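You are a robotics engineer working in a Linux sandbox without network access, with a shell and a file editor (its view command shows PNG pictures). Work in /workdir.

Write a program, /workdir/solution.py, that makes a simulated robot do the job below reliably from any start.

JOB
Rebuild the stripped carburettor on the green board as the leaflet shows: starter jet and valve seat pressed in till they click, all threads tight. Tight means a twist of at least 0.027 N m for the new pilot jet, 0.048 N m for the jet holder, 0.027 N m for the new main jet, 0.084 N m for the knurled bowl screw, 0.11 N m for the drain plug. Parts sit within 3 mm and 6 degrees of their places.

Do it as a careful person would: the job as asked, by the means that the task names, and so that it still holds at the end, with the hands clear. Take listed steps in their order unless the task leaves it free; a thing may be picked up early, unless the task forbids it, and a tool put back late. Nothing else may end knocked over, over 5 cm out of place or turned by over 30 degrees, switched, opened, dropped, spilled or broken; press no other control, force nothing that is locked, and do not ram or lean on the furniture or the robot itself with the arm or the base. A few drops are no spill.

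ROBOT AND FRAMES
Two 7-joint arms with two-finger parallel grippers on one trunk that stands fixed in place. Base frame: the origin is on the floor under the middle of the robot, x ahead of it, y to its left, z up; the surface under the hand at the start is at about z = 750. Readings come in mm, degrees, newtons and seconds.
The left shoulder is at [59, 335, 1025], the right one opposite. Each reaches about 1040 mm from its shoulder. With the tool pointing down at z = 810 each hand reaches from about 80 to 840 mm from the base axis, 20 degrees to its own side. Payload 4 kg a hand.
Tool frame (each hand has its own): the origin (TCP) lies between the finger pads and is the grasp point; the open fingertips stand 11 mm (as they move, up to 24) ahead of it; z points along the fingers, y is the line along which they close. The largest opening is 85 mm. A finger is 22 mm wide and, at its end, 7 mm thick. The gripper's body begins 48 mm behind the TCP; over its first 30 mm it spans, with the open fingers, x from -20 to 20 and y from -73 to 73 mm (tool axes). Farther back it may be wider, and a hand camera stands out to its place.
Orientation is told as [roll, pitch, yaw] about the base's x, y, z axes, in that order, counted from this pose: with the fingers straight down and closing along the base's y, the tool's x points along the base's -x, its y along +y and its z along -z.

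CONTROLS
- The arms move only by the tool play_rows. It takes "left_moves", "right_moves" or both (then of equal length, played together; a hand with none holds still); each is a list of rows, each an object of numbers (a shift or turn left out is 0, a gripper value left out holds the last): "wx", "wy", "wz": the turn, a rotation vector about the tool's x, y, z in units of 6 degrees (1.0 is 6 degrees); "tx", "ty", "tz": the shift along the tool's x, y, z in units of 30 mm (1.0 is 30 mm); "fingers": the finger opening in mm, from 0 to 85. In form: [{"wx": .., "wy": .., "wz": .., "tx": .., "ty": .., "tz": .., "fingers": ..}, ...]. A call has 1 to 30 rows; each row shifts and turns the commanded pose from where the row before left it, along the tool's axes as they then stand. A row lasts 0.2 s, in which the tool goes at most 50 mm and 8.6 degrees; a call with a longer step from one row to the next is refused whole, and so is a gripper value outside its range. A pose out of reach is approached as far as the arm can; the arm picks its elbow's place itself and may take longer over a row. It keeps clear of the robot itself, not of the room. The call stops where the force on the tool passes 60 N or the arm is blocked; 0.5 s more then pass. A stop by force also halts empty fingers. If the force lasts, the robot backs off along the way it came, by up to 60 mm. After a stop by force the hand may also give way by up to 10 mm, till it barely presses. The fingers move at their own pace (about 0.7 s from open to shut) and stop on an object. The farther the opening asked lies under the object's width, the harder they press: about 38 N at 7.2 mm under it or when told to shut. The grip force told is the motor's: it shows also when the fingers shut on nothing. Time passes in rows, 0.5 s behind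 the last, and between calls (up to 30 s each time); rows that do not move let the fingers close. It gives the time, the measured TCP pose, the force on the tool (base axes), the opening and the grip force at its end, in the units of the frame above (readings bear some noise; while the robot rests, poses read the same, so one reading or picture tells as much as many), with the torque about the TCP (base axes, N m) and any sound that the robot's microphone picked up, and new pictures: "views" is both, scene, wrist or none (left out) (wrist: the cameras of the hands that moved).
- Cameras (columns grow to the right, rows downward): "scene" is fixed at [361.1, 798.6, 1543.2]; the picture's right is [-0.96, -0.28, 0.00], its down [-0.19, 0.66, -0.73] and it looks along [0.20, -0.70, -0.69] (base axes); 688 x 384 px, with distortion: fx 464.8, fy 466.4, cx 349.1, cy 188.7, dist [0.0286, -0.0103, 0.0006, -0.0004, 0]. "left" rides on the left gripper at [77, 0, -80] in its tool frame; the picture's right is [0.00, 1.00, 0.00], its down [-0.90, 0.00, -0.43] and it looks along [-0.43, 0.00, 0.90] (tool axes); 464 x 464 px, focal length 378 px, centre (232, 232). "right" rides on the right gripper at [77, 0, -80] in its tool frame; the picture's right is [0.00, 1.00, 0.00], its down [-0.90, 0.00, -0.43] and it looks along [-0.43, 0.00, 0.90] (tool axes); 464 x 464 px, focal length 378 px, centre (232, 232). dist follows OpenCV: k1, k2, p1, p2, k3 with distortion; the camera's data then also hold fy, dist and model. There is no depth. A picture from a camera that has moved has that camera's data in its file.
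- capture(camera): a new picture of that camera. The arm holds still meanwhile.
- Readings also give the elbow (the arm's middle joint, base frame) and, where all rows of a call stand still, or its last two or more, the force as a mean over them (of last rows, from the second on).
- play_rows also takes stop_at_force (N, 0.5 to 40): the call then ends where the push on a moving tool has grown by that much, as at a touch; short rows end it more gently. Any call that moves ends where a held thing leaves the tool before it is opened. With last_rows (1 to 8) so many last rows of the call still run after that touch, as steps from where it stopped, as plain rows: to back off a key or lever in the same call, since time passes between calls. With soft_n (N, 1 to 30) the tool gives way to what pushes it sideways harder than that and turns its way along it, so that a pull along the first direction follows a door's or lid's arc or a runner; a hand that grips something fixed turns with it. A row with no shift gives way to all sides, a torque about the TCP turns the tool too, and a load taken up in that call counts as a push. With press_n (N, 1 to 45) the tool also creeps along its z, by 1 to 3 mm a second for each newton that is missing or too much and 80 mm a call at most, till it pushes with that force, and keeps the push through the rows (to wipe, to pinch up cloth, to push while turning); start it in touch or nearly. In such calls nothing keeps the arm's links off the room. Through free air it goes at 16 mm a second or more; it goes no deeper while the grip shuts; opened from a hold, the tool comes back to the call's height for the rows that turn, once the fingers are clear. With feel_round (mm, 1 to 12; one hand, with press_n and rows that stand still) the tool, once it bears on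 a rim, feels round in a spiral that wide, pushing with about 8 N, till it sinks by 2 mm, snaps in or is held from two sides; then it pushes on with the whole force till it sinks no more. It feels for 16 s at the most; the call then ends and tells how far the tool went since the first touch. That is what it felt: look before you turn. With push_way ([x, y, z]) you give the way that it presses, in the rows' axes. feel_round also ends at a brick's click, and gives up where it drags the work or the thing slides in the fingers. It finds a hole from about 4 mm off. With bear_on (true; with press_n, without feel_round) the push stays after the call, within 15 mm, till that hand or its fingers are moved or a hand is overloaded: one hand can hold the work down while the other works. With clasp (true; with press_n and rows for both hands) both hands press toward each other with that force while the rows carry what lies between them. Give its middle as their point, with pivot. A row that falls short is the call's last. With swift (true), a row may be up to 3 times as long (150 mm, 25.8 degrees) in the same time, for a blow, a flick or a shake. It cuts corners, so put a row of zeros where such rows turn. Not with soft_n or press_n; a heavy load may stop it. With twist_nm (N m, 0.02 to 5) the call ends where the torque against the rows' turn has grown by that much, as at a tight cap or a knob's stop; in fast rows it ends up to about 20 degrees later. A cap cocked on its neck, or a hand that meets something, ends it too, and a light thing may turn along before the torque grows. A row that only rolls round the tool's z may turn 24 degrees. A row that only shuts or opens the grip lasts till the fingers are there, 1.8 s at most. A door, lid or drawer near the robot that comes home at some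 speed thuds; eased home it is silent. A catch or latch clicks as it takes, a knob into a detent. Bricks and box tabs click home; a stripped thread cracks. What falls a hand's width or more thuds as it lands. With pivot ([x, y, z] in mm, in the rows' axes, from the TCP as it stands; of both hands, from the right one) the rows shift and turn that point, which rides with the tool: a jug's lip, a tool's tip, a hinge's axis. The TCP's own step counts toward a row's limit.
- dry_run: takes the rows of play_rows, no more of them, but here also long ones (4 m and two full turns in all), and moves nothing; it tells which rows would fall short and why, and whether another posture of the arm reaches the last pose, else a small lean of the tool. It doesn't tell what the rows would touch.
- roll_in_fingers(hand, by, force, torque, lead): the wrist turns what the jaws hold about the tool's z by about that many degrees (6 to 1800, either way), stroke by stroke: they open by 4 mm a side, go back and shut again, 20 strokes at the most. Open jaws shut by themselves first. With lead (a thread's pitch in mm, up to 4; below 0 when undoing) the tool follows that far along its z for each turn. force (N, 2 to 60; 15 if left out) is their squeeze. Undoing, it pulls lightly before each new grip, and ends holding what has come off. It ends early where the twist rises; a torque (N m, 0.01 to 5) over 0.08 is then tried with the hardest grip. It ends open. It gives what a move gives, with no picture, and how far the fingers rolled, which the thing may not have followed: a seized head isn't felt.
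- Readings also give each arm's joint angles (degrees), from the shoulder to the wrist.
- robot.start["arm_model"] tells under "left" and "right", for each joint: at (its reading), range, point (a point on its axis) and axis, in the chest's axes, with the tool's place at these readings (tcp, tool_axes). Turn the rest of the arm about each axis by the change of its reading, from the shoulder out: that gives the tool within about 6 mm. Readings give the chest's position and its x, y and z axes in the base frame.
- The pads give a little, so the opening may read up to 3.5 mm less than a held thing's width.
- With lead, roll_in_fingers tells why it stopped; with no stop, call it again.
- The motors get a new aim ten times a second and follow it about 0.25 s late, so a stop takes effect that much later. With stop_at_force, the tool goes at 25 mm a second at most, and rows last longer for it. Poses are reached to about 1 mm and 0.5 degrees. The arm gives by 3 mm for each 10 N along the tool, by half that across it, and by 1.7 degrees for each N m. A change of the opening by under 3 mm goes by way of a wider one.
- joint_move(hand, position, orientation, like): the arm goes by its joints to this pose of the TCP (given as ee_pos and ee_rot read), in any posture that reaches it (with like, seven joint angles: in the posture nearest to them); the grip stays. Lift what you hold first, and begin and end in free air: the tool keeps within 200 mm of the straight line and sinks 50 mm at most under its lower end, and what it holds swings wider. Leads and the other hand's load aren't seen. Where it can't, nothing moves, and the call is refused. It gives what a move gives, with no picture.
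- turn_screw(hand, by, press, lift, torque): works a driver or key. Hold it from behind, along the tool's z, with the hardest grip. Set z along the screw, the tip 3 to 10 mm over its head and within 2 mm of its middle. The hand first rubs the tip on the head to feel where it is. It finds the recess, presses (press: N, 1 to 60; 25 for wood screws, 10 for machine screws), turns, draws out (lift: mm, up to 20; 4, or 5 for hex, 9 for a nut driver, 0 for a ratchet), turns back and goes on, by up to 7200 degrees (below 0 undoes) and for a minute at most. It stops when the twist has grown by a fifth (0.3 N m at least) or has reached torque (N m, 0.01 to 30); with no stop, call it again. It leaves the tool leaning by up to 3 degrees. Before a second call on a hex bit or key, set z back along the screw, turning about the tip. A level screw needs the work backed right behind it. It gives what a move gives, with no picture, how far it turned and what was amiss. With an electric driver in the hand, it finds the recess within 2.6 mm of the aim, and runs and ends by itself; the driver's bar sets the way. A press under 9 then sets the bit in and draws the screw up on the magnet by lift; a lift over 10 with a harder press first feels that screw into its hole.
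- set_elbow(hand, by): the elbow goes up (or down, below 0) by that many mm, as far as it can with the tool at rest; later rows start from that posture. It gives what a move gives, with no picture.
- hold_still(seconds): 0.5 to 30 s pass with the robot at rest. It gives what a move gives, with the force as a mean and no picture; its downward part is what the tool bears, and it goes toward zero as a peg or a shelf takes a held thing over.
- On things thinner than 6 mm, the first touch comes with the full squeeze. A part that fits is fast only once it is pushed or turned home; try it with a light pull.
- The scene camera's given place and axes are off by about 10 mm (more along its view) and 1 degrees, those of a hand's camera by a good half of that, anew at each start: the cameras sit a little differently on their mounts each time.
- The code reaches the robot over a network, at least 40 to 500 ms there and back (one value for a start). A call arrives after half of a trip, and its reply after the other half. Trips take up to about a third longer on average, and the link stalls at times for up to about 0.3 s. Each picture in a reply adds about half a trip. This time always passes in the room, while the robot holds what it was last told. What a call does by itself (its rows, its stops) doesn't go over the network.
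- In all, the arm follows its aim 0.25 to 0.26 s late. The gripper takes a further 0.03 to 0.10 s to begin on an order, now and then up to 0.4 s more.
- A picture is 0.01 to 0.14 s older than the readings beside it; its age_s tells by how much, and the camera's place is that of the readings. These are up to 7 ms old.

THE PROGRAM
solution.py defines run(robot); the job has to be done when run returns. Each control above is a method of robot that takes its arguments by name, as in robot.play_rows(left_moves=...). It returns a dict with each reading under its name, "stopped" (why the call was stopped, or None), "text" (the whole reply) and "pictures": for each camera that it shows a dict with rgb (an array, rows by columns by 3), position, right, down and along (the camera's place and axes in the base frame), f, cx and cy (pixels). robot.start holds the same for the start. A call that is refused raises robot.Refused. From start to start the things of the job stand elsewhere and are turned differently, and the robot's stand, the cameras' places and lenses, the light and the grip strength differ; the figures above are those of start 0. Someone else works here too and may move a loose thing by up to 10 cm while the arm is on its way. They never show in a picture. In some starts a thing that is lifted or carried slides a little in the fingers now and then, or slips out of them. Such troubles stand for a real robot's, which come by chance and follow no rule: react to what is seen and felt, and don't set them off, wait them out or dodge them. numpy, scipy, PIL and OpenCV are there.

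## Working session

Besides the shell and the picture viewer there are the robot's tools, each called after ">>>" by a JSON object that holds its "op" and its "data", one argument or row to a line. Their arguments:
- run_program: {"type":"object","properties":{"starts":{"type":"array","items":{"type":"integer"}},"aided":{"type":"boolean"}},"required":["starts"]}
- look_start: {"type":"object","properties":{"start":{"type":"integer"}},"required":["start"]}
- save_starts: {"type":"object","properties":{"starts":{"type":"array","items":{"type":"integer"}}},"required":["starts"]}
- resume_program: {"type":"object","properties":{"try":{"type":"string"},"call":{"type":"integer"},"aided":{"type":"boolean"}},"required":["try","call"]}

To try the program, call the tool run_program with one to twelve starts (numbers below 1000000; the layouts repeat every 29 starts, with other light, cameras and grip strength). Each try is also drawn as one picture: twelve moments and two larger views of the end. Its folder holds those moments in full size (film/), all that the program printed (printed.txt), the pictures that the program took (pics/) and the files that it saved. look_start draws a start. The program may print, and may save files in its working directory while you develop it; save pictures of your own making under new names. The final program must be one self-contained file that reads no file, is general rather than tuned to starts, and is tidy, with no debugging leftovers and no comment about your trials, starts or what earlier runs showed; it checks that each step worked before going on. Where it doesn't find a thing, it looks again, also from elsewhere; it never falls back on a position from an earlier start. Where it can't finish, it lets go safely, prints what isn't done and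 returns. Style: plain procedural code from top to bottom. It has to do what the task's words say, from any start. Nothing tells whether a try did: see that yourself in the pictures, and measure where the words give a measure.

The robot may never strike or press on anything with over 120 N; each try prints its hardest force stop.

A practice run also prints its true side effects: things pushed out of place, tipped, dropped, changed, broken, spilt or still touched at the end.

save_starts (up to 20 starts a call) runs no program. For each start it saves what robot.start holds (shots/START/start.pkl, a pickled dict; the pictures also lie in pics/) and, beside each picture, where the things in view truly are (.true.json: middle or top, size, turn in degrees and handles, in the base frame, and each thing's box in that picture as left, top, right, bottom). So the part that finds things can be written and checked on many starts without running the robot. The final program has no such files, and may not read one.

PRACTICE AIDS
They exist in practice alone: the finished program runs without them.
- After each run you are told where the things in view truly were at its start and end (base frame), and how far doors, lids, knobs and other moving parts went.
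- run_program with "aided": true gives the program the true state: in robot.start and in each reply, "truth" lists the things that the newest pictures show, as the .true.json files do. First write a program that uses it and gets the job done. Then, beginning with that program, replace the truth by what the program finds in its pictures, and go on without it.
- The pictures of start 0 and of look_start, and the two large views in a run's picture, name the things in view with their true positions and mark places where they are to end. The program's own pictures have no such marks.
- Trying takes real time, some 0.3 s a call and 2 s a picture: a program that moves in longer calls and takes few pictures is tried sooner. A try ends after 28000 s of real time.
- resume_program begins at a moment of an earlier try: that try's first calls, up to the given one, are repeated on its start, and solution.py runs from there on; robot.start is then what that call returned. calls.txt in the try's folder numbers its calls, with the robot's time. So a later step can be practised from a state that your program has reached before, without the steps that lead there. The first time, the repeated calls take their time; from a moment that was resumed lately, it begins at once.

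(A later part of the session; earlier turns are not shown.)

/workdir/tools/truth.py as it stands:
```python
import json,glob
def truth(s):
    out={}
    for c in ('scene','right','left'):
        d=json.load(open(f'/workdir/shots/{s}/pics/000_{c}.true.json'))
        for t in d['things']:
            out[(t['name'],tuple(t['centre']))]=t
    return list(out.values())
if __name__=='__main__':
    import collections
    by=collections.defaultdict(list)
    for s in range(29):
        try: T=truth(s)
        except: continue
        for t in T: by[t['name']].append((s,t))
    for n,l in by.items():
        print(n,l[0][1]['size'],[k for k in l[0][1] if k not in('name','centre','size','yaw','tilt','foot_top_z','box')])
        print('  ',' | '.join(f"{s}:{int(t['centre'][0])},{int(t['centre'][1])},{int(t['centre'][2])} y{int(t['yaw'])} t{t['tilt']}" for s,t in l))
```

```bash
cd /workdir; cat src/30_vision.py src/40_world.py
```

```text
# ---------------------------------------------------------------- pictures and edge fitting

def look(hand):
    return make_view(call("capture", camera=hand)["pictures"][hand], hand, tool(hand), opening(hand))


def make_view(picture, hand, measured, gap):
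    """A hand's picture. The hand's pose comes from the camera's, less its steady offsets from the tool's reading."""
    nominal = frame(CAMERA_PLACE, Rotation.from_matrix(CAMERA_AXES).as_matrix())
    axes = Rotation.from_matrix(np.c_[picture["right"], picture["down"], picture["along"]]).as_matrix()
    hand_pose = frame(picture["position"], axes) @ inverse(nominal)
    state["offsets"][hand].append(np.c_[hand_pose[:3, :3], np.eye(3), hand_pose[:3, 3] - measured[:3, 3]])
    terms, offsets = np.hsplit(np.vstack(state["offsets"][hand]), [6])
    steady = np.linalg.solve(terms.T @ terms + np.diag([0.01] * 3 + [0.1, 0.1, 2]), terms.T @ offsets[:, 0])
    hand_pose = shifted(hand_pose, -terms[-3:] @ steady)
    rgb = picture["rgb"].astype(np.float32) / 255
    return {"hand": hand, "gap": gap, "nominal": hand_pose @ nominal, "tool": hand_pose, "f": picture["f"],
            "centre": np.array([picture["cx"], picture["cy"]]) - 0.5, "rgb": rgb,
            "smooth": cv2.GaussianBlur(np.sqrt(rgb), (0, 0), 0.6),
            "gripper": solids_at(blocks(*finger_blocks(gap)), hand_pose)}


def camera(view, mount=None):
    mount = state["mount"][view["hand"]] if mount is None else mount
    if view.get("mount") is not mount:
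        view.update(mount=mount, eye=view["nominal"] @ frame(mount[:3], turn(mount[3:])))
    return view["eye"]


def project(view, points, eye=None):
    eye = camera(view) if eye is None else eye
    local = (np.asarray(points, float) - eye[:3, 3]) @ eye[:3, :3]
    return view["centre"] + view["f"] * local[..., :2] / np.maximum(local[..., 2:], 1.0)


def sight(view, pixels):
    """The eye and the directions in which it sees these pixels."""
    eye, flat = camera(view), (np.asarray(pixels, float) - view["centre"]) / view["f"]
    return eye[:3, 3], np.concatenate([flat, np.ones_like(flat[..., :1])], -1) @ eye[:3, :3].T


def on_level(view, pixels, z):
    eye, rays = sight(view, pixels)
    return eye + rays * (z - eye[2]) / rays[..., 2:]


def in_picture(view, pixels, margin=3):
    return ((pixels > margin) & (pixels < np.array(view["rgb"].shape[1::-1]) - 1 - margin)).all(-1)


def sample(image, pixels):
    pixels = pixels.astype(np.float32)
    return cv2.remap(image, pixels[..., 0], pixels[..., 1], cv2.INTER_CUBIC, borderMode=cv2.BORDER_REPLICATE)


def shown_edges(view, shape, pose, others=(), most=1200):
    """The shape's edge points that this view should show, in the shape's frame."""
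    eye = camera(view)[:3, 3]
    local_eye, edges = apply(inverse(pose), eye), shape["edges"]
    toward = local_eye - edges[:, :3]
    first, second = (toward * edges[:, 6:9]).sum(1) > 0, (toward * edges[:, 9:12]).sum(1) > 0
    edges = edges[(first != second) | (first & second & (edges[:, 12] > 0))]
    every = len(edges) // most + 1
    edges = edges[::every] * ([1] * 13 + [every])
    edges = edges[~hidden(edges[:, :3], local_eye, shape["solids"])]
    points = apply(pose, edges[:, :3])
    blocked = hidden(points, eye, others) | hidden(points, eye, view["gripper"] if shape["solids"] else (), 0.3)
    return edges[~blocked & in_picture(view, project(view, points))]


def find_edges(view, edges, pose, reach):
    """Search across each projected edge for a step in colour: its place, normal and strength."""
    pixels = project(view, apply(pose, edges[:, :3]))
    along = project(view, apply(pose, edges[:, :3] + 0.1 * edges[:, 3:6])) - pixels
    normals = along[:, ::-1] * [1, -1] / (np.linalg.norm(along, axis=1, keepdims=True) + 1e-9)
    offsets = np.arange(-reach - 1, reach + 1.01, 0.25)
    profile = sample(view["smooth"], pixels[:, None] + offsets[:, None] * normals[:, None])
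    slope, offsets = np.linalg.norm(profile[:, 4:] - profile[:, :-4], axis=2), offsets[3:-3]
    before, here, after = slope[:, :-2], slope[:, 1:-1], slope[:, 2:]
    merit = ((here >= before) & (here > after)) * np.sqrt(here) * np.exp(-0.5 * (offsets / reach) ** 2)
    best = np.arange(len(edges)), merit.argmax(1)
    bend = np.minimum(before[best] - 2 * here[best] + after[best], -1e-6)
    offset = offsets[best[1]] + np.clip(0.125 * (before[best] - after[best]) / bend, -0.25, 0.25)
    strength = np.clip(here[best] / 0.06 - 0.15, 0, 1) * (merit[best] > 0)
    return pixels + offset[:, None] * normals, normals, strength


def fit_edges(sights, guess, spread, reaches, others=()):
    """Adjust parameters till the shapes' edges lie on those in the pictures.

    sights(parameters) lists (view, camera pose, shape, shape's pose); spread says how far each parameter
    may be off. Returns the parameters and the share of the edges' length that was matched.
    """
    guess, spread = np.array(guess, float), np.array(spread, float)
    values = guess.copy()
    for reach in reaches:
        found = []
        for view, eye, shape, pose in sights(values):
            view = dict(view, mount=state["mount"][view["hand"]], eye=eye)
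            edges = shown_edges(view, shape, pose, others)
            found.append((edges, *find_edges(view, edges, pose, reach)) if len(edges) else None)
        if not any(found):
            return values, 0.0

        def misses(parameters):
            return np.concatenate([((project(view, apply(pose, f[0][:, :3]), eye) - f[1]) * f[2]).sum(1)
                                   for (view, eye, _, pose), f in zip(sights(parameters), found) if f])

        length = np.concatenate([f[0][:, 13] for f in found if f])
        strength = np.concatenate([f[3] for f in found if f])
        miss = misses(values)
        slopes = np.array([(misses(values + change) - miss) / 0.01 for change in 0.01 * np.eye(len(values))]).T
        change = np.zeros(len(values))
        for _ in range(4):
            weights = np.sqrt(length) * strength / (1 + ((miss + slopes @ change) / (reach / 3)) ** 2)
            change = np.linalg.solve(slopes.T * weights @ slopes + np.diag(spread ** -2),
                                     (guess - values) * spread ** -2 - slopes.T @ (weights * miss))
        values, miss = values + change, miss + slopes @ change
    return values, float((length * strength * np.exp(-(miss / 0.9) ** 2)).sum() / length.sum())


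def nudged(pose, change):
    return frame(pose[:3, 3] + change[:3], turn(change[3:6]) @ pose[:3, :3])


def fit_pose(views, shape, pose, spread, reaches=(5, 3, 2, 1.5), others=()):
    """Refine a shape's pose; spread is how far it may be off along and about the base's axes."""
    def sights(change):
        moved = nudged(pose, change)
        return [(view, eye, shape, moved) for view, eye in zip(views, eyes)]

    eyes = [camera(view) for view in views]
    change, match = fit_edges(sights, np.zeros(6), spread, reaches, others)
    return nudged(pose, change), match


def finger_sights(view, mount, gap):
    """The pale strips on the fingers' flanks, whose place on the hand is known."""
    return [(view, camera(view, mount), FINGER_STRIP,
             view["tool"] @ frame((11.0, s * (gap / 2 + 4.27), fingertip(gap) - 2.8))) for s in (-1, 1)]


def mount_from_fingers(views):
    """How the camera sits on its mount, from the strips on the fingers: a wide search, then a fit."""
    across, deep = np.arange(-16, 16.1, 1.0), np.arange(-22, 22.1, 2.0)
    shifts = np.stack(np.meshgrid(across, across, deep), -1).reshape(-1, 3)
    edges = FINGER_STRIP["edges"][::3]
    outward = 1.2 * np.cross(edges[:, 3:6], edges[:, 6:9])
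    score = np.zeros(len(shifts))
    for view in views:
        grey = view["smooth"].mean(2)
        for _, eye, _, pose in finger_sights(view, np.zeros(6), view["gap"]):
            inner, outer = (sample(grey, project(view, apply(pose, edges[:, :3] + s * outward)
                                                 - (shifts @ eye[:3, :3].T)[:, None], eye)) for s in (-1, 1))
            score += np.clip(inner - outer, -0.08, 0.08).sum(1)

    def sights(values):
        return [s for view, slack in zip(views, values[6:]) for s in finger_sights(view, values[:6], view["gap"] + slack)]

    guess = np.r_[shifts[score.argmax()], np.zeros(3 + len(views))]
    values, match = fit_edges(sights, guess, [3] * 3 + [0.6] * 3 + [0.25] * len(views), (7, 5, 3, 2, 1.5, 1.5))
    return values[:6], match


def edge_field(view, blur):
    """At each pixel the direction of the edge there, as a doubled angle, and how clear it is."""
    if ("field", blur) not in view:
        image = cv2.GaussianBlur(view["smooth"], (0, 0), 0.1 + blur / 3)
        du, dv = (cv2.Scharr(image, -1, *order) / 32 for order in ((1, 0), (0, 1)))
        field = np.dstack([(du * du - dv * dv).sum(2), 2 * (du * dv).sum(2)])
        field /= (du * du + dv * dv).sum(2, keepdims=True) + 0.025 ** 2
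        view["field", blur] = cv2.GaussianBlur(field, (0, 0), blur)
    return view["field", blur]


def slide_pose(views, shape, pose, radius, step, blur, others=(), most=120):
    """Slide the pose level to where the shape's edges agree best with the pictures. Returns it and its merit."""
    span = np.arange(-(radius // step), radius // step + 1) * step
    shifts = np.stack(np.meshgrid(span, span, [0]), -1).reshape(-1, 3)
    shifts = shifts[np.linalg.norm(shifts, axis=1) <= radius]
    total, weight = np.zeros(len(shifts)), 0.0
    for view in views:
        edges, eye = shown_edges(view, shape, pose, others, most), camera(view)
        if len(edges):
            points = apply(pose, edges[:, :3])
            du, dv = (project(view, apply(pose, edges[:, :3] + edges[:, 3:6] * edges[:, 13:])) - project(view, points)).T
            length = np.hypot(du, dv) + 1e-9
            x, y, z = (np.float32((points - eye[:3, 3]) @ axis) + np.float32(shifts @ axis)[:, None] for axis in eye[:3, :3].T)
            u, v = (np.float32(view["f"]) * a / z + np.float32(c) for a, c in zip((x, y), view["centre"]))
            field = cv2.remap(edge_field(view, blur), u, v, cv2.INTER_LINEAR).reshape(len(shifts), -1)
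            total += field @ np.float32(np.c_[dv * dv - du * du, -2 * du * dv] / length[:, None]).ravel()
            weight += length.sum()
    return shifted(pose, shifts[total.argmax()]), float(total.max() / (weight + 10))


# ---------------------------------------------------------------- room for the gripper

def gripper_blocks(gap):
    """The whole hand in the tool frame: fingers, body, wrist, camera and its housing."""
    return finger_blocks(gap) + [(-20, 20, -73, 73, -78, -48), (-46, 46, -46, 46, -300, -78),
                                 (60, 100, -20, 20, -112, -70), (0, 78, -46, 46, -190, -150)]


def separation(solid, others):
    """How far a convex solid stands from the nearest of the others, at the least; below 0 they overlap."""
    def beyond(a, b):
        return ((b["corners"] @ a["planes"][:, :3].T).min(0) - a["planes"][:, 3]).max()

    return min((max(beyond(solid, other), beyond(other, solid)) for other in others), default=np.inf)


def clearance(pose, gap, solids):
    """How far the hand stands from the nearest of the solids, at the least."""
    corners = np.array([block_solid(*block)["corners"] for block in gripper_blocks(gap)])
    low, high, placed_corners = corners.min(1), corners.max(1), apply(pose, corners)
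    to_tool, least = inverse(pose), np.inf
    for solid in solids:
        local = apply(to_tool, solid["corners"])
        apart = np.maximum(local.min(0) - high, low - local.max(0)).max(1)
        if apart.min() < least:
            planes = solid["planes"]
            apart = np.maximum(apart, ((placed_corners @ planes[:, :3].T).min(1) - planes[:, 3]).max(1))
            least = min(least, apart.min())
    return float(least)


def aimed(hand, point, yaw, distance, lean=0.0):
    """The tool pose from which the hand's camera looks at the point."""
    axes = pointing_down(yaw, lean)
    return leaned(hand, frame(point - axes @ (CAMERA_PLACE + distance * CAMERA_AXES[:, 2]), axes), point)
```

```bash
cd /workdir; cat src/50_search.py src/60_travel.py
```

```text
# ---------------------------------------------------------------- finding the board and the things on it

def green(rgb):
    red, strength, blue = np.moveaxis(rgb + 0.015, -1, 0)
    return (strength > 1.15 * red) & (strength > 0.98 * blue)


def board_from_colour(views):
    """The place where a rectangle of the board's size covers the most green."""
    points = []
    for view in views:
        pixels = np.argwhere(ndimage.binary_opening(green(view["rgb"]), iterations=2))[::3, ::-1]
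        points.append(on_level(view, pixels, BOARD_Z))
    points, best = np.vstack(points), (0, None)
    for yaw in np.arange(-20, 20.1, 1.0):
        local = points @ turn(yaw * Z)
        covered, xs, ys = np.histogram2d(local[:, 0], local[:, 1], [np.arange(100, 1100, 4), np.arange(-800, 800, 4)])
        share = cv2.blur((covered > 0).astype(np.float32), (149, 61)) + cv2.blur((covered > 0).astype(np.float32), (153, 65))
        i, j = np.unravel_index(share.argmax(), share.shape)
        if share[i, j] > best[0]:
            best = share[i, j], frame(turn(yaw * Z) @ [xs[i] + 2, ys[j] + 2, BOARD_Z], turn(yaw * Z))
    return best[1]


def fit_board(views, board):
    """The board's pose and, along with it, finer values for how both cameras sit on their mounts."""
    def sights(values):
        pose, mounts = nudged(board, np.r_[values[:2], 0, 0, 0, values[2]]), dict(zip(HANDS, values[3:].reshape(2, 6)))
        return ([(view, camera(view, mounts[view["hand"]]), BOARD, pose) for view in views]
                + [s for hand, pair in state["calibration"].items() for view in pair for s in finger_sights(view, mounts[hand], view["gap"])])

    guess = np.r_[0, 0, 0, state["mount"]["left"], state["mount"]["right"]]
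    values, match = fit_edges(sights, guess, [5, 5, 2] + ([0.3] * 3 + [0.15] * 3) * 2, (9, 5, 3, 2, 1.5))
    state["mount"] = dict(zip(HANDS, values[3:].reshape(2, 6)))
    return nudged(board, np.r_[values[:2], 0, 0, 0, values[2]]), match


def outline_mask(view, solids, grow=0):
    """The pixels that the solids cover."""
    mask, eye = np.zeros(view["rgb"].shape[:2], np.uint8), camera(view)
    for solid in solids:
        if ((solid["corners"] - eye[:3, 3]) @ eye[:3, 2]).min() > 5:
            corners = np.round(8 * project(view, solid["corners"], eye)).astype(np.int32)
            cv2.fillConvexPoly(mask, cv2.convexHull(corners), 1, shift=3)
    return cv2.dilate(mask, np.ones((2 * grow + 1,) * 2, np.uint8)) > 0


def on_board(points, margin=0.0):
    local = apply(inverse(state["board"]), points)
    return (abs(local[..., :2]) <= np.array([125, 300]) - margin).all(-1)


def grounded(points):
    """The points, put down on the board or on the bench beside it."""
    points = np.array(points, float)
    points[..., 2] = np.where(on_board(points), BOARD_Z, BENCH_Z)
    return points


def ground_grid(step):
    xs, ys = np.meshgrid(np.arange(-172, 150, step), np.arange(-430, 450, step), indexing="ij")
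    return grounded(apply(state["board"], np.stack([xs, ys, 0 * xs], -1)))


def gathered(views, images, points, solids=()):
    """What each view's image shows at the points; NaN where it is hidden or outside."""
    layers = []
    for view, image in zip(views, images):
        image = np.where(outline_mask(view, view["gripper"], 6) | outline_mask(view, solids, 2), np.nan, image)
        pixels = project(view, points).astype(np.float32)
        layers.append(cv2.remap(image.astype(np.float32), pixels, None, cv2.INTER_LINEAR, borderValue=np.nan))
    return np.array(layers)


def standing_out(view):
    """How much each pixel differs from its surroundings."""
    around = cv2.medianBlur(np.uint8(255 * view["smooth"]), 31) / 255
    difference = view["smooth"] - around
    hue = difference - difference.mean(2, keepdims=True)
    return abs(difference.mean(2)) + 3 * np.linalg.norm(hue, axis=2)


def peaks(views, heights, size, solids):
    """Places where the views agree that something of about this size stands out at one of the heights, best first."""
    grid = ground_grid(1.5)
    for view in views:
        if "standing out" not in view:
            view["standing out"] = np.sqrt(np.minimum(standing_out(view), 0.25))
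    maps = []
    for height in heights:
        layers = gathered(views, [view["standing out"] for view in views], grid + height * Z, solids)
        count = np.isfinite(layers).sum(0)
        agreed = ((np.nansum(layers, 0) + 0.05) / (count + 0.5)) ** 2
        agreed = cv2.GaussianBlur(agreed.astype(np.float32), (0, 0), size / 1.5 / 5)
        sides = [np.roll(agreed, np.round(size / 1.5 * np.array([np.cos(a), np.sin(a)])).astype(int), (0, 1))
                 for a in np.arange(12) * np.pi / 6]
        maps.append(agreed - np.max([np.minimum(a, b) for a, b in zip(sides, sides[6:])], 0))
    score, level = np.max(maps, 0), np.argmax(maps, 0)
    tops = np.argwhere((score == ndimage.maximum_filter(score, int(size))) & (score > 0.01))
    return [(grid[i, j] + heights[level[i, j]] * Z, score[i, j]) for i, j in sorted(tops, key=lambda top: -score[tuple(top)])]


@cache
def corners_of(name):
    return np.vstack([solid["corners"] for solid in SHAPES[name]["solids"]])


@cache
def middle_of(name):
    return (corners_of(name).min(0) + corners_of(name).max(0)) / 2


@cache
def size_of(name):
    return float(np.linalg.norm(corners_of(name) - middle_of(name), axis=1).max())


def centre(name, pose):
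    return apply(pose, middle_of(name))


def resting(name, rotation, spot, floor):
    """The part's pose when it rests on this floor with its middle over the spot."""
    position = spot - rotation @ middle_of(name)
    return frame([*position[:2], floor - (corners_of(name) @ rotation[2]).min()], rotation)


def ways_to_rest(name, spot, toppled):
    """Poses that the part may have near this spot, each with how far it may be off."""
    local = apply(inverse(state["board"]), spot)[:2]
    beyond = abs(local) - [125, 300]
    side, slack = beyond.argmax(), size_of(name)
    edge_way = state["board"][:3, 1 - side]
    floors = [BOARD_Z] * int(beyond[side] < slack / 2 + 3) + [BENCH_Z] * int(beyond[side] > -slack / 2)
    spins = [turn(spin * Z) for spin in np.arange(0, SYMMETRY.get(name, 1), 15 if slack > 20 else 20)]
    if not toppled:
        return [(resting(name, spin, spot, floor), [2, 2, 0.2, 0.01, 0.01, 10 if name in SYMMETRY else 0.01])
                for floor in floors for spin in spins]
    rotations = [(turn(tilt * edge_way) @ spin, BENCH_Z) for tilt in (-22, -11, 11, 22) for spin in spins
                 if abs(beyond[side]) < slack + 8]
    if name not in LARGE:
        rotations += [(spin @ turn(180 * X), floor) for spin in spins for floor in floors
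                      if name not in ("float needle", "jet baffle")]
        rotations += [(turn(spin * Z) @ turn(90 * X), floor) for spin in range(0, 360, 20) for floor in floors]
    return [(resting(name, rotation, spot, floor), [2, 2, 1.5, 6, 6, 10]) for rotation, floor in rotations]


def showing(views, spot, others, most=4):
    """The views that show this spot best."""
    clear = [view for view in views if in_picture(view, project(view, spot), 12)
             and not hidden(spot[None], camera(view)[:3, 3], view["gripper"] + others, 2).any()]
    return sorted(clear, key=lambda view: np.linalg.norm(project(view, spot) - view["centre"]))[:most]


def colour_at(views, points):
    return np.mean([sample(view["rgb"], project(view, points)[None])[0] for view in views], (0, 1))


def brassy(views, spot):
    red, _, blue = colour_at(views, spot + np.array(list(product((-1.5, 0, 1.5), repeat=3)))) + 0.02
    return (red - blue) / (red + blue) > 0.1


def colour_merit(views, name, pose):
    """The jets and the seat are of brass; the needle is grey, with a red tip."""
    if name in BRASS:
        return 0.0 if brassy(views, centre(name, pose)) else -0.2
    if name != "float needle":
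        return 0.0
    redness = []
    for view in views:
        toward = unit(apply(inverse(pose), camera(view)[:3, 3]) * [1, 1, 0])
        facing = np.array([turn(angle * Z) @ toward for angle in (-40, 0, 40)])
        tip, stem = (np.sqrt(abs(colour_at([view], apply(pose, radius * facing + z * Z)))) for radius, z in ((1.75, 1.3), (2.45, 9)))
        redness.append((tip[0] - tip[1]) / (tip[0] + tip[1] + 0.1) - (stem[0] - stem[1]) / (stem[0] + stem[1] + 0.1))
    return float(np.clip(np.mean(redness), -0.1, 0.1))


def refine(views, name, pose, spread, others):
    """Fit a part that is within a few mm of this pose. Returns a merit between 0 and 1, and its pose."""
    reaches = (8, 5, 3, 2, 1.5) if size_of(name) > 20 else (3, 2, 1.5)
    pose, match = fit_pose(views, SHAPES[name], pose, spread, reaches, others)
    agreement = slide_pose(views, SHAPES[name], pose, 0, 1, 0.8, others, 400)[1]
    return (match + agreement) / 2 + colour_merit(views, name, pose), pose


def recognise(views, name, spots, radius, toppled, others):
    """Guesses at the part's pose near these spots, at most one for each."""
    step, blur = (3.0, 2.5) if size_of(name) > 20 else (1.0, 0.8)
    tries = []
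    for spot in spots:
        near = showing(views, spot, others)
        slid = [(*slide_pose(near, SHAPES[name], pose, radius, step, blur, (), 80), spread)
                for pose, spread in ways_to_rest(name, spot, toppled) if near]
        tries += [(near, sorted(slid, key=lambda t: -t[1]))] if slid else []
    guesses = []
    for near, slid in sorted(tries, key=lambda t: -t[1][0][1])[:60 if name == "float needle" else 6]:
        best = slid[:1 if len(spots) > 30 else 4]
        merit, pose = max((refine(near, name, pose, spread, others) for pose, _, spread in best), key=lambda fit: fit[0])
        merit -= 0.0 if not toppled else 0.03 if pose[2, 2] > 0.8 else 0.1 if name == "float needle" else 0.04
        if (merit > 0.26 and len(showing(views, centre(name, pose), others)) >= min(2, len(views))
                and all(np.linalg.norm(centre(name, pose) - spot) > 5 for spot in state["empty"])):
            guesses.append({"name": name, "pose": pose, "merit": merit})
    return guesses


def same_place(guess, other):
    way = centre(guess["name"], guess["pose"]) - centre(other["name"], other["pose"])
    return np.linalg.norm(way[:2]) < max(size_of(guess["name"]), size_of(other["name"])) / 2 + 2


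def likeliest(guesses):
    """One guess for each part, the best ones first, and no two in one place."""
    chosen = {}
    for guess in sorted(guesses, key=lambda guess: -guess["merit"]):
        if guess["name"] not in chosen and not any(same_place(guess, other) for other in chosen.values()):
            chosen[guess["name"]] = guess
    return chosen


def search(views, names, others):
    """Add guesses at where these parts are: standing, and toppled if that fits poorly."""
    spots = {}
    for toppled, name in product((False, True), names):
        chosen = likeliest(state["guesses"])
        if name not in chosen or chosen[name]["merit"] < 0.52:
            heights, size, radius, count = SIGHTING[name]
            if size not in spots:
                spots[size] = [spot for spot, _ in peaks(views, heights, size, others)]
            sure = [solid for guess in chosen.values() if guess["merit"] > 0.52
                    for solid in solids_at(SHAPES[guess["name"]], guess["pose"])]
            free = [spot for spot in spots[size][:count] if not near_line(sure, spot, spot, -2)
                    and (near := showing(views, spot, others)) and (name not in BRASS or brassy(near, spot))]
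            state["guesses"] += recognise(views, name, free, radius + 2 * toppled, toppled, others)


def body_from_survey(views, shape):
    """The body's stand lies in a large patch of the board that no view shows green."""
    grid = ground_grid(2.0)
    seen_green = np.nansum(gathered(views, [green(view["rgb"]) for view in views], grid + 8 * Z), 0) > 0.5
    covered = ndimage.binary_closing(~seen_green & on_board(grid, 3), iterations=2)
    patches, count = ndimage.label(ndimage.binary_opening(covered, np.hypot(*np.ogrid[-12:13, -12:13]) <= 12))
    tries = []
    for patch in range(1, count + 1):
        place = grid[patches == patch].mean(0)
        near = showing(views, place + DECK * Z, [], 5)
        tries += [(*slide_pose(near, shape, frame(place, turn(yaw * Z)), 44, 3, 3.0), near) for yaw in range(0, 360, 6)]
    fits = [fit_pose(near, shape, pose, [4, 4, 0.1, 0.01, 0.01, 4], (9, 6, 4, 2, 1.5))
            for pose, _, near in sorted(tries, key=lambda t: -t[1])[:4]]
    return max(fits, key=lambda fit: fit[1], default=(None, 0.0))


# ---------------------------------------------------------------- what stands where, and ways around it

def assembly():
    """The body with those of the fitted parts that can be seen."""
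    names = list(state["fitted"])
    names = names[names.index("float bowl"):] if "float bowl" in names else names
    return joined(BODY, *[placed(SHAPES[name], state["fitted"][name]) for name in names])


def fixtures():
    return solids_at(RACKS, state["board"]) + (solids_at(assembly(), state["body"]) if state["body"] is not None else [])


def loose_solids(apart_from=None):
    return [solid for name, guess in likeliest(state["guesses"]).items() if name != apart_from
            for solid in solids_at(SHAPES[name], guess["pose"])]


def obstacles(apart_from=None):
    return solids_at(SLAB, state["board"]) + solids_at(SURROUNDINGS, state["board"]) + fixtures() + loose_solids(apart_from)


def raised(hand, pose):
    """The pose, lifted till the hand and its load are above everything on the board."""
    corners = [block_solid(*block)["corners"] for block in gripper_blocks(0)]
    if state["held"]:
        corners.append(apply(state["held"]["grip"], corners_of(state["held"]["name"])))
    return leaned(hand, shifted(pose, max(SAFE_Z - apply(pose, np.vstack(corners))[:, 2].min(), 0) * Z))


def travel(hand, goal, fingers=None):
    """Go to the goal: straight if the hand is empty and the way is clear, else up, across and down."""
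    if state["busy"] not in (None, hand):
        park(state["busy"])
    state["busy"] = hand
    gaps, solids = (opening(hand), fingers or opening(hand)), obstacles()
    if not state["held"] and all(clearance(pose, gap, solids) > 8 for pose in way_through(hand, [goal], 25) for gap in gaps):
        move(hand, goal, fingers=fingers)
    else:
        move(hand, raised(hand, tool(hand)))
        move(hand, raised(hand, goal), goal, fingers=fingers)


def park(hand):
    """Take the hand aside, and the arm back to its plain posture if it has strayed from that."""
    place = np.array([400.0, 540.0 * SIDE[hand], 1010.0])
    yaw = heading(place - state["shoulder"][hand]) + 90 * SIDE[hand]
    move(hand, raised(hand, tool(hand)))
    joints = np.array(state["now"][hand + "_joint angles"])
    if joints[1] > 0 and joints[5] > 0 and abs(joints[[0, 2, 4]]).max() < 100:
        move(hand, frame(place, pointing_down(yaw)))
    else:
        move(hand, leaned(hand, shifted(tool(hand), 60 * Z)))
        call("joint_move", hand=hand, position=place.tolist(), orientation=[0.0, 0.0, wrap(yaw)],
             like=[-30.0, 20.0, 0.0, 90.0, 0.0, 70.0, 90.0])
    state["busy"] = None


# ---------------------------------------------------------------- looking

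def calibrate(hand, view):
    """Find how the camera sits on the hand, from this view and one with the fingers nearly shut."""
    set_fingers(hand, 20)
    pair = [view, look(hand)]
    mount, match = mount_from_fingers(pair)
    if match > 0.7:
        state["mount"][hand], state["calibration"][hand] = mount, pair


def survey(distance=300, around=None):
    """Pictures of the board and the bench beside it, or of the part of them around a point."""
    views, inset = [], 0.6 * (300 - distance)
    for hand in sorted(HANDS, key=lambda hand: hand != state["busy"]):
        ys = SIDE[hand] * np.arange(0.185 * distance, 420, 0.385 * distance)
        for x, y, far in [(-inset, y, False) for y in ys[::-1]] + [(inset - 30, y, True) for y in ys]:
            point = apply(state["board"], [x, y, 0])
            if around is not None and abs(point[1] - around[1]) > 140:
                continue
            yaw = 180 if far else SIDE[hand] * max(0, SIDE[hand] * heading(point - state["shoulder"][hand]) + 22)
            solids, poses = obstacles(), [aimed(hand, point, yaw, d) for d in range(distance, 301, 20)]
            travel(hand, next((pose for pose in poses if clearance(pose, 85, solids) > 12), poses[-1]), 85)
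            views.append(look(hand))
            if hand not in state["calibration"] and abs(y) < 200:
                calibrate(hand, views[-1])
    return views


def look_closely(points, hiding, distance=165):
    """Two pictures of the points, from two sides, past the solids that could hide them."""
    point, solids, hand = points.mean(0), obstacles(), state["busy"]
    if hand is None or stretch(hand, frame(point + 70 * Z, TOOL_DOWN)) > ARM_REACH + (30 if point[2] > 830 else -30):
        hand = nearest_hand(point)
    azimuth, present = heading(point - state["shoulder"][hand]), present_wrist_turn(hand)
    for farther, lean in product((0, 35, 85, 135), (0, 20)):
        poses = {u: aimed(hand, point, azimuth + u, distance + farther, lean) for u in range(30, 331, 20)}
        good = [u for u, pose in poses.items() if reachable(hand, pose) and clearance(pose, 85, solids) > 10
                and not hidden(points, apply(pose, CAMERA_PLACE), hiding, 0).any()]
        pairs = [(0.3 * abs(a - present) + abs(abs(a - b) - 80), a, b) for a, b in product(good, good) if abs(a - b) >= 40]
        if pairs:
            views = []
            for u in min(pairs)[1:]:
                travel(hand, poses[u], 85)
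                views.append(look(hand))
            return views
    raise Trouble("there is no free sight of the place")


def find_body():
    for distance in (300, 260):
        views = survey(distance)
        state["board"], _ = fit_board(views, board_from_colour(views))
        pose, match = body_from_survey(views, assembly())
        if match > 0.28:
            state["body"] = pose
            return views
    raise Trouble("the carburettor's body was not found")


def refit_body(views, others=()):
    pose, match = fit_pose(views, assembly(), state["body"], [3, 3, 0.1, 0.02, 0.02, 3], (8, 5, 3, 2, 1.5), others)
    if match < 0.25:
        raise Trouble("the body is not where it was")
    state["body"] = pose


def unfitted():
    return [name for name in PLACES if name not in state["fitted"]]


def forget(name, pose):
    """Drop all guesses at the place where this part is thought to be."""
    state["guesses"] = [guess for guess in state["guesses"] if not same_place(guess, {"name": name, "pose": pose})]


def inspect(guess):
    """Replace the guesses at this place by what a close look shows there."""
    name, pose = guess["name"], guess["pose"]
    spot, large = centre(name, pose), size_of(name) > 20
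    forget(name, pose)
    hiding = fixtures() + loose_solids()
    state["guesses"].append(guess)
    points = spot + np.array([[0, 0, 10], [0, 0, 25]] if large else [[0, 0, 0], [0, 0, 4]])
    try:
        views = look_closely(points, hiding, 200 if large else 165)
    finally:
        forget(name, pose)
    others, found = fixtures(), []
    if guess.get("known"):
        pose = slide_pose(views, SHAPES[name], pose, 8, 1, 1.5, others)[0]
        merit, pose = refine(views, name, pose, guess["known"], others)
        found.append({"name": name, "pose": pose, "merit": merit + 0.3 * (merit > 0.3), "known": guess["known"]})
    kinds = [name] if large or name in RACKED else [kind for kind in unfitted() if kind not in RACKED and kind not in LARGE]
    for toppled in (False, True):
        if not any(guess["merit"] > 0.55 for guess in found):
            found += [guess for kind in kinds for guess in recognise(views, kind, [spot], 9 if large else 6, toppled, others)]
    state["guesses"] += [dict(guess, close=True) for guess in found
                         if guess["merit"] > (0.28 if guess["name"] == "float needle" else 0.34)]


def find(name):
    """The part's pose from a close look. If it is not where it was thought to be, search again, wider and closer."""
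    last = likeliest(state["guesses"]).get(name)
    around = centre(name, last["pose"]) if last else None
    for guess in state["guesses"]:
        guess["close"] = False
    for distance, place in ((None, None), (260, around), (300, None), (200, None)):
        if distance:
            search(survey(distance, place), [name], fixtures())
        for _ in range(6):
            guess = likeliest(state["guesses"]).get(name)
            if guess is None:
                break
            if guess.get("close"):
                return guess["pose"]
            inspect(guess)
    raise Trouble("it was not found")
```

```bash
cd /workdir; cat src/70_plan.py src/dev_log.py; cat tools/dev.py
```

```text
# ---------------------------------------------------------------- planning grips
# A hold is the tool's pose in the part's frame. In the frame of a part that lies on its side, x points up.

def home(name, foot=None):
    """The part's pose in the body's frame when it is home, or on its way there with its foot at this height."""
    (x, y), final = PLACES[name][:2]
    foot = final if foot is None else foot
    if name == COLLAR:
        return frame((foot, 0, BARREL_Z), turn(180 * Z) @ LYING)
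    pose = frame((x, y, DECK + foot))
    if name != "float bowl" and "float bowl" in state["fitted"]:
        return state["fitted"]["float bowl"] @ inverse(home("float bowl")) @ pose
    return pose


def spins(pose, period):
    return [pose @ frame(rotation=turn(spin * Z)) for spin in range(0, 360, period)]


def upright_hold(name, lean, offset, rise=0.0):
    width, point, _ = GRIPS[name]
    axes = pointing_down(0, lean)
    rise += max(8.5 * np.sin(np.radians(abs(lean))) - 1.5, 0)
    return frame(point + rise * Z - axes @ [offset, 0, fingertip(width)], axes)


def sideways_hold(name, lean, height):
    """The fingers just clear of the ground on which the part lies, and end at this height over its foot."""
    width, axes = GRIPS[name][0], pointing_down(0, lean)
    corners = np.array([(s * x, 0, fingertip(width) - back) for s in (-1, 1) for x, back in ((8.5, 0), (11, 2.8))]) @ axes.T
    return frame(np.array([max(1 - width / 2, -4), 0, height]) - corners.min(0), axes)


def fitting_holds(name):
    """The holds with which the part can be put in its place, each with a cost."""
    width, _, offset = GRIPS[name]
    if name == COLLAR:
        return [(abs(lean - 65) / 10, hold) for lean in (73, 65, 55, 45, 30)
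                for hold in spins(frame(rotation=pointing_down(0, lean)) @ frame((7 - fingertip(width)) * Z), 180)]
    leans = (0,) if name in PRESSED or name in THREADS and name not in SCREWS else (0, -10, 10, -20, 20)
    return [(abs(lean) / 5, frame(rotation=turn(spin * Z)) @ upright_hold(name, lean, side))
            for lean in leans for side in {offset, -offset} for spin in range(0, SYMMETRY.get(name, 1), 180)]


def lies_of(name, pose):
    """The poses in which the part looks the same as in this one."""
    if name == COLLAR and abs(pose[2, 2]) > 0.5:
        return spins(pose @ frame(rotation=turn(180 * X * (pose[2, 2] < 0))), 15)
    if abs(pose[2, 2]) > 0.5:
        return spins(pose, SYMMETRY.get(name, 15))
    lie = pose @ frame(rotation=turn(heading(pose[2, :2]) * Z))
    return [lie, lie @ frame(rotation=turn(180 * X))] if name == COLLAR else [lie]


def open_width(name):
    return GRIPS[name][0] * (1.16 if SYMMETRY.get(name) == 60 else 1) + (12 if size_of(name) > 24 else 6)


def lift_of(name):
    return 60 * Z if name in SCREWS else 25 * Z


def best_poses(poses, gaps, solids, way, preferred_turn=None):
    """For each hand the cost of the best of these tool poses, and that pose. The hand comes and goes by this way."""
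    best = {}
    for pose in poses:
        hands = [hand for hand in HANDS if reachable(hand, pose, 2) and reachable(hand, shifted(pose, way))]
        if hands:
            near = near_line(solids, pose[:3, 3], apply(pose, -300 * Z), 120)
            room = min(clearance(pose, gap, near) for gap in gaps)
            for hand in hands if room > 0.3 else ():
                turning = abs(wrist_turn(hand, pose) - (preferred_turn or present_wrist_turn(hand)))
                cost = 8 / min(room + 1, 9) + turning / (60 if preferred_turn else 300) + max(stretch(hand, pose) - 690, 0) / 20
                best[hand] = min(best.get(hand, (np.inf, None)), (cost, pose), key=lambda option: option[0])
    return best


def plan(name, pose, targets, holds, way=25 * Z, preferred_turn=None):
    """The best way to take the part from its pose to one of the targets, or None."""
    solids, width, options = obstacles(name), GRIPS[name][0], []
    for cost, hold in sorted(holds, key=lambda hold: hold[0]):
        if options and cost > min(option["cost"] for option in options) - 2.5:
            break
        picks = best_poses([lie @ hold for lie in lies_of(name, pose)], (width, open_width(name)), solids, lift_of(name))
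        puts = best_poses([target @ hold for target in targets if picks], (width, width + 4), solids, way, preferred_turn)
        options += [{"cost": cost + picks[hand][0] + puts[hand][0] + 0.5 * (hand != state["busy"]), "hand": hand, "name": name,
                     "pick": picks[hand][1], "target": puts[hand][1] @ inverse(hold), "grip": inverse(hold)}
                    for hand in picks.keys() & puts.keys()]
    return min(options, key=lambda option: option["cost"], default=None)


def way_out(name, body):
    return body[:3, 0] if name == COLLAR else Z


def plan_fitting(name, pose):
    body, (_, _, mouth, held) = state["body"], PLACES[name]
    if name != COLLAR and pose[2, 2] < 0.85:
        return None
    period = 360 if name == COLLAR else SYMMETRY[name] if SYMMETRY.get(name, 0) > 60 else 15
    rolled = name in THREADS and name not in SCREWS and not GRIPS[name][2]
    lowest = held if name in PRESSED or name in THREADS else held + 3.2
    return plan(name, pose, spins(body @ home(name, lowest), period), fitting_holds(name),
                (mouth - lowest + 6) * way_out(name, body), 335 if rolled else None)


def free_places(name, reserved=()):
    """A few poses on or beside the board with room around the part, the handiest for both arms first."""
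    (x0, y0, _), (x1, y1, _) = corners_of(name).min(0), corners_of(name).max(0)
    column, solids, scored, places = blocks((x0, x1, y0, y1, 0, 100)), fixtures() + loose_solids(name), [], []
    stands = [solid for pose in (state["body"], *reserved) for solid in solids_at(STAND, pose)]
    for x, y, yaw in product(range(-105, 106, 15), range(-360, 361, 15), (0, 90) if name in LARGE else (0,)):
        spot = grounded(apply(state["board"], [x, y, 0])) + Z
        pose = frame(spot, state["board"][:3, :3] @ turn(yaw * Z))
        solid = solids_at(column, pose)[0]
        apart = separation(solid, stands) + size_of(name) / 2
        if apart > 48 and (on_board(solid["corners"], 4).all() or not on_board(solid["corners"], -20).any()):
            room = separation(solid, near_line(solids, spot, spot, 100))
            reach = max(np.linalg.norm(spot - shoulder) for shoulder in state["shoulder"].values())
            if room > 14:
                scored.append((max(reach, 700) - 3 * min(room, 35) - 2 * min(apart, 80), pose))
    for _, pose in sorted(scored, key=lambda pair: pair[0]):
        if all(np.linalg.norm(pose[:3, 3] - other[:3, 3]) > 40 for other in places):
            places.append(pose)
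    return places[:8]


def plan_relay(name, pose, reserved=()):
    """A way to put the part down again: off the reserved places, or so that it is a step nearer to being fitted."""
    places, length = free_places(name, reserved), np.ptp(corners_of(name)[:, 2])
    if pose[2, 2] < -0.5:
        toppling = [(rise, frame(rotation=turn(180 * X)) @ upright_hold(name, 0, offset, rise + 2 - length - GRIPS[name][1][2]))
                    for offset in (-6, 6) for rise in (0, 2)]
        targets = [resting(name, turn(yaw * Z) @ turn(125 * Y), place[:3, 3], place[2, 3] + 1)
                   for place in places[:2] for yaw in range(0, 360, 30)]
        return plan(name, pose, targets, toppling)
    standing = [(abs(lean) / 8 + abs(offset) / 4 + rise / 2, upright_hold(name, lean, offset, rise - abs(lean) / 10))
                for lean, offset, rise in product((0, -15, 15, -30, 30), (0, -5, 5, -8, 8), (0, 2.5))]
    righting = [(abs(lean - 30) / 10, hold) for lean in (30, 40, 50) for hold in spins(sideways_hold(name, lean, 1), 180)]
    lying = [(abs(lean - 90) / 10 + abs(shift) / 4, hold) for lean in (90, 75, 105) for shift in (0, -4, 4, -8, 8)
             for hold in spins(sideways_hold(name, lean, length * 0.6 - 10 + shift), 180)]
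    for place in places:
        if reserved or plan_fitting(name, place):
            way = plan(name, pose, spins(place, 180 if name in LARGE else 15), standing if pose[2, 2] > 0.5 else righting)
            if way:
                return way
    for place in places if pose[2, 2] < 0.5 else ():
        targets = [resting(name, turn(yaw * Z) @ LYING, place[:3, 3], place[2, 3]) for yaw in range(0, 360, 30)]
        way = plan(name, pose, [target for target in targets if plan(name, target, spins(places[0], 15), righting[:2])], lying)
        if way:
            return way
    return None


def crowded(body):
    """The loose parts that the hand cannot get at when the body stands at this pose."""
    solids = solids_at(joined(STAND, blocks((-55, 68, -32, 32, 0, DECK + 40))), body)
    return {name for name, guess in likeliest(state["guesses"]).items()
            if np.linalg.norm(guess["pose"][:3, 3] - body[:3, 3]) < 170 and name != COLLAR and guess["pose"][2, 2] > 0.8
            and not any(clearance(lie @ upright_hold(name, lean, 0), open_width(name), solids) > 2
                        for lean in ((0,) if name in RACKED else (0, 15, -15)) for lie in lies_of(name, guess["pose"]))}


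def workable(body):
    """Whether the hands reach all places on the body when it stands at this pose."""
    def reach(hands, name):
        point = apply(body @ home(name), GRIPS[name][1] + 28 * Z)
        return any(stretch(hand, frame(point, TOOL_DOWN)) < ARM_REACH - 8 for hand in hands)

    collar = [body @ home(COLLAR, 85) @ hold for _, hold in fitting_holds(COLLAR)[2:6]]
    return (reach(["right"], "drain plug") and all(reach(HANDS, name) for name in (*PRESSED, *THREADS))
            and any(reachable("right", pose, 8) for pose in collar))


def plan_body_move():
    """The way, just over the board, to a near workable pose of the body, and the loose parts that stand in it."""
    body, options, best = state["body"], [], (np.inf, None, None)
    points = {name: apply(guess["pose"], corners_of(name)) for name, guess in likeliest(state["guesses"]).items()}
    racks = np.vstack([apply(state["board"], RACKS["edges"][:, :3]), *[points.pop(name) for name in RACKED if name in points]])
    stuck = crowded(body) | set(RACKED)

    def room(pose, among):
        return (abs(apply(inverse(pose), among)[:, :2]) - [60, 55]).max(1).min()

    def free(way, among, at_end):
        return room(way[-1], among) > at_end and min(room(pose, among) for pose in way) > min(room(body, among) - 1, 6)

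    for x, y in product(range(-180, 81, 10), range(-200, 201, 10)):
        place = body[:3, 3] + [x, y, 0]
        left, right = (np.linalg.norm((place - state["shoulder"][hand])[:2]) for hand in HANDS)
        if on_board(place, 62) and right < 690:
            options += [(np.hypot(x, y) + abs(spin) + 60 * (left > 675), x, y, spin) for spin in range(-150, 151, 15)]
    for cost, x, y, spin in sorted(options):
        if cost > best[0]:
            break
        way = [frame(body[:3, 3] + [s * x, s * y, 0], turn(s * spin * Z) @ body[:3, :3]) for s in np.linspace(0.125, 1, 8)]
        if free(way, racks, 8) and workable(way[-1]):
            blockers = {name for name in points if not free(way, points[name], 16)}
            if cost + 70 * len(blockers) < best[0] and not (blockers := blockers | crowded(way[-1])) & stuck:
                cost += sum(70 + size_of(name) for name in blockers)
                best = min(best, (cost, way, sorted(blockers)), key=lambda option: option[0])
    return best[1:]

# ---- development harness
import os, time, pickle, builtins, traceback
np.set_printoptions(suppress=True, precision=1, linewidth=200)
START=int(os.getcwd().split('start')[-1]) if '_start' in os.getcwd() else 0
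PICS=[]; TRUTH={}; T0=time.time()
TN={'stripped carburettor body':'body','washed float bowl':'float bowl','new pilot jet':'pilot jet','float valve seat':'valve seat','new main jet':'main jet','bowl gasket':'gasket','float bowl':'clutter'}
def log(*a):
    with open('log.txt','a') as f: f.write('%6.1f '%state['now']['t']+' '.join(str(x) for x in a)+'\n')
def print(*a):
    builtins.print('%.0f'%state['now']['t'],*a); log('PRINT',*a)
def wrapd(name,after=None,before=None):
    f=globals()[name]
    def g(*a,**k):
        if before: before(*a,**k)
        r=f(*a,**k)
        if after: after(r,*a,**k)
        return r
    globals()[name]=g
def tcentre(name):
    t=TRUTH.get(name); return None if t is None else (np.array(t['centre']),t['tilt'],t['yaw'])
_call=call
def call(name,**a):
    t0=time.time(); s0=state['now']['t']; r=_call(name,**a)
    with open('times.txt','a') as f: f.write('%s %.2f %.2f\n'%(name,time.time()-t0,state['now']['t']-s0))
    if r.get('heard'): log('   HEARD',r['heard'])
    st=r.get('stopped')
    if st and 'as much as was asked' not in st and 'twist_nm' not in a: log('   STOP',st[:200])
    t=r.get('truth')
    for x in (t['things'] if isinstance(t,dict) else t or []): TRUTH[TN.get(x['name'],x['name'])]=x
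    if name=='capture':
        p=r['pictures'][a['camera']]; q={k:p[k] for k in('position','right','down','along','f','cx','cy')}; h=a['camera']
        PICS.append(dict(q,png=cv2.imencode('.png',p['rgb'])[1],tool=tool(h),hand=h,w=opening(h),t=state['now']['t'],truth=t,body=state['body'],board=state.get('board'),mount=dict(state['mount']),held=dict(state['held']) if state['held'] else None,fitted=dict(state['fitted']),guesses=list(state['guesses'])))
    if name=='play_rows':
        h='left' if 'left_moves' in a else 'right'
        with open('joints.txt','a') as f: f.write('%s %.1f %s %s %s %s %s %s\n'%(h,r['t'],r[h+'_ee_pos'],r[h+'_ee_rot'],r[h+'_joint angles'],r[h+'_gripper_width'],r[h+'_contact_force'],r[h+'_torque']))
    return r
def F(h): return np.array(state['now'][h+'_contact_force'])
def rel(p): return (inverse(state['body'])@p)[:3,3]-DECK*Z
wrapd('calibrate',lambda r,h,v: log('calibrate',h,state['mount'][h]))
wrapd('survey',lambda r,*a: log('survey',a,len(r)))
wrapd('body_from_survey',lambda r,*a: log('body',r[0] is not None and (r[0][:3,3],round(yaw_of(r[0]))),'%.2f'%r[1],tcentre('body')))
def gl(G): return '; '.join('%s %.2f %s%s'%(g['name'],g['merit'],centre(g['name'],g['pose']),' T%.0f'%angle_between(g['pose'][:3,2],Z) if g['pose'][2,2]<.999 else '') for g in G)
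wrapd('search',lambda r,v,names,o: log('search #%d'%len(PICS),gl(g for n,g in likeliest(state['guesses']).items() if n in names)))
wrapd('inspect',lambda r,g: log('inspect #%d'%len(PICS),g['name'],'->',gl(sorted([q for q in state['guesses'] if same_place(q,g)],key=lambda q:-q['merit'])[:3]),'| true',tcentre(g['name'])))
wrapd('carry_body',lambda r,w: log('carried',state['body'][:3,3]-w[-1][:3,3],'%.1f'%wrap(yaw_of(state['body'])-yaw_of(w[-1]))),lambda w: log('carry body',w[-1][:3,3]-state['body'][:3,3],'%.0f'%wrap(yaw_of(w[-1])-yaw_of(state['body']))))
wrapd('take',None,lambda w: log('TAKE',w['name'],w['hand'],'cost %.1f lean %.0f u %.0f grip %s'%(w['cost'],angle_between(w['pick'][:3,2],-Z),wrist_turn(w['hand'],w['pick']),w['grip'][:3,3]),'-> relay %s'%w['target'][:3,3] if w['target'][2,3]<820 else ''))
FIT=[None]
wrapd('fit_pose',lambda r,v,s,p,*a,**k: FIT.__setitem__(0,(p,*r)))
def _g(r,v,s):
    p0,p,m=FIT[0]; h=v['hand']; n=state['held']['name']; t=tcentre(n)
    log('  grip #%d d %s tilt %.1f m %.2f w %.1f g %.0f'%(len(PICS),p[:3,3]-p0[:3,3],angle_between(p[:3,2],p0[:3,2]),m,opening(h),state['now'][h+'_grip_force']),t and 'true-est %s T%s'%(v['tool'][:3,:3].T@(t[0]-centre(n,v['tool']@state['held']['grip'])),t[1]))
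wrapd('see_grip',_g)
_rb=refit_body
def refit_body(v,o=()):
    try: _rb(v,o)
    finally:
        p0,p,m=FIT[0]; log('  body #%d d %s %.1f m %.2f'%(len(PICS),(inverse(p0)@p)[:3,3],yaw_of(inverse(p0)@p),m))
def _a(r,h,w,d,f=5):
    if state['held']: log('  advance',r,'foot',rel(tool(h)@state['held']['grip']) if tool(h)[2,3]>830 else (tool(h)@state['held']['grip'])[:3,3],'F',F(h))
    elif r: log('  advance touched',F(h))
wrapd('advance',_a)
wrapd('release',None,lambda h: log('  release foot',rel(tool(h)@state['held']['grip']),F(h)))
ST=[]
def _s(r,h,n,sw,p,tw): ST.append('%.0f%s'%(r[0],'!' if r[1] else '')+('(%.2f)'%state['now'][h+'_torque'][2] if r[1] or abs(state['now'][h+'_torque'][2])>.035 else '')+('[F%.0f]'%np.linalg.norm(F(h)) if np.linalg.norm(F(h))>6 else '')); state['tot']=state.get('tot',0)+r[0]
wrapd('stroke',_s)
def _sh(r,h,n): log('  strokes',' '.join(ST),'total %.0f'%state.pop('tot',0)); ST.clear()
wrapd('screw_home',_sh)
def _f(r,n):
    m=inverse(state['body']@home(n))@r[1]; t=tcentre(n)
    log('  seen #%d'%len(PICS),n,'merit %.2f miss %s tilt %.1f yaw %.0f'%(r[0],m[:3,3],angle_between(m[:3,2],Z),yaw_of(m)),t and 'true miss %s T%s'%(state['body'][:3,:3].T@(t[0]-centre(n,state['body']@home(n))),t[1]))
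wrapd('see_fitted',_f)
_run=run
def run(robot):
    c0=time.process_time()
    try: _run(robot)
    except Exception: log(traceback.format_exc()); builtins.print('CRASH')
    log('end real %.0f cpu %.0f pics %d'%(time.time()-T0,time.process_time()-c0,len(PICS)))
    pickle.dump(dict(pics=PICS,start=robot.start),open('data.pkl','wb'))
import time,sys,glob,pickle,json,os
sys.path.insert(0,'/workdir/tools')
for _f in sorted(glob.glob('/workdir/src/[0-9]*.py')): exec(compile(open(_f).read(),_f,'exec'))
from vw import tile
from truth import truth
np.set_printoptions(suppress=True,precision=2,linewidth=200)
class FakeRobot:
    def __init__(s,n): s.start=pickle.load(open(f'/workdir/shots/{n%29}/start.pkl','rb'))
def fake(n=0): begin(FakeRobot(n))
def load(path):
    P=pickle.load(open(path,'rb'))
    for h in HANDS: state['offsets'][h]=[]
    for rep in range(2):
        V=[dict(make_view(p,p['hand'],p['tool'] if 'tool' in p else frame(*p['tcp']),p['w']),name=p.get('name')) for p in P]
    return V
def draw(view,items,centre=None,half=40,s=5,others=(),text=None):
    if centre is None:
        centre=apply(items[0][1],np.vstack([b['corners'] for b in items[0][0]['solids']]).mean(0))
    c=project(view,centre) if len(centre)==3 else np.array(centre,float)
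    M=np.array([[s,0,(half-c[0])*s],[0,s,(half-c[1])*s]],float)
    im=cv2.warpAffine((view['rgb'][...,::-1]*255).astype(np.uint8),M,(int(2*half*s),)*2,flags=cv2.INTER_CUBIC)
    for shape,pose in items:
        e=shown_edges(view,shape,pose,others)
        for q in project(view,apply(pose,e[:,:3])):
            cv2.circle(im,tuple(int(v*16) for v in (M@np.r_[q,1])),14,(255,0,255),-1,cv2.LINE_AA,4)
    if text: cv2.putText(im,text,(2,14),0,.45,(0,255,255))
    return im
def mounts0():
    fake(0); state['mount']['left']=np.array([2.3,2.8,-0.1,0.27,-0.43,-0.06]); state['mount']['right']=np.array([5.2,1.1,-2.4,0.27,0.11,-0.2])
def opt(name,f,d,vs,pose,spread=[2,2,1,.01,.01,10],steps=(1,.5,.25),first=(8,5,3,2,1.5),reach=(1.5,)):
    d=np.array(d,float)
    pose,m=fit_pose(vs,f(d),pose,spread,first)
    for step in steps:
      for rep in range(2):
        for k in range(len(d)):
            for s in(-step,step):
                d2=d.copy(); d2[k]+=s
                p2,m2=fit_pose(vs,f(d2),pose,spread,reach)
                if m2>m+3e-4: d,pose,m=d2,p2,m2
    print(name,d,pose[:3,3],yaw_of(pose),angle_between(pose[:3,2],Z),round(m,2))
    return d,pose
def fitdims(name,f,d,vs,pose,spread,dspread,reaches=(8,5,3,2,1.5,1.5)):
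    vs=[v for v in vs if len(shown_edges(v,f(np.array(d,float)),pose))>12]
    """Gauss-Newton on dimensions and pose; edge rows must keep their count under small changes"""
    d=np.array(d,float); d0=d.copy(); ch=np.zeros(6); sp=np.r_[spread,dspread]
    for reach in reaches:
        sh=f(d); sh['edges']=np.c_[sh['edges'],np.arange(len(sh['edges']))]; P=nudged(pose,ch)
        F=[]
        for v in vs:
            e=shown_edges(v,sh,P); F.append((e[:,14].astype(int),e[:,13],*find_edges(v,e,P,reach)))
        def miss(E,P): return np.concatenate([((project(v,apply(P,E[q[0],:3]))-q[2])*q[3]).sum(1) for v,q in zip(vs,F)])
        m=miss(sh['edges'],P); J=[(miss(sh['edges'],nudged(pose,ch+c))-m)/.01 for c in .01*np.eye(6)]
        for k in range(len(d)):
            for s in(1e-4,-1e-4):
                E=f(d+s*np.eye(len(d))[k])['edges']
                if len(E)==len(sh['edges']) and abs(E[:,:3]-sh['edges'][:,:3]).max()<.01: J.append((miss(E,P)-m)/s); break
            else: J.append(0*m); print('stuck',k)
        J=np.array(J).T; L=np.concatenate([q[1] for q in F]); S=np.concatenate([q[4] for q in F]); x=np.zeros(len(sp))
        for _ in range(4):
            w=np.sqrt(L)*S/(1+((m+J@x)/(reach/3))**2)
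            x=np.linalg.solve(J.T*w@J+np.diag(sp**-2.),-np.r_[ch,d-d0]*sp**-2.-J.T@(w*m))
        ch+=x[:6]; d+=x[6:]
    P=nudged(pose,ch); print(name,d,P[:3,3],'yaw %.1f tilt %.1f'%(yaw_of(P),angle_between(P[:3,2],Z)),'match %.2f'%fit_pose(vs,f(d),P,spread,(1.5,))[1])
    return d,P
```

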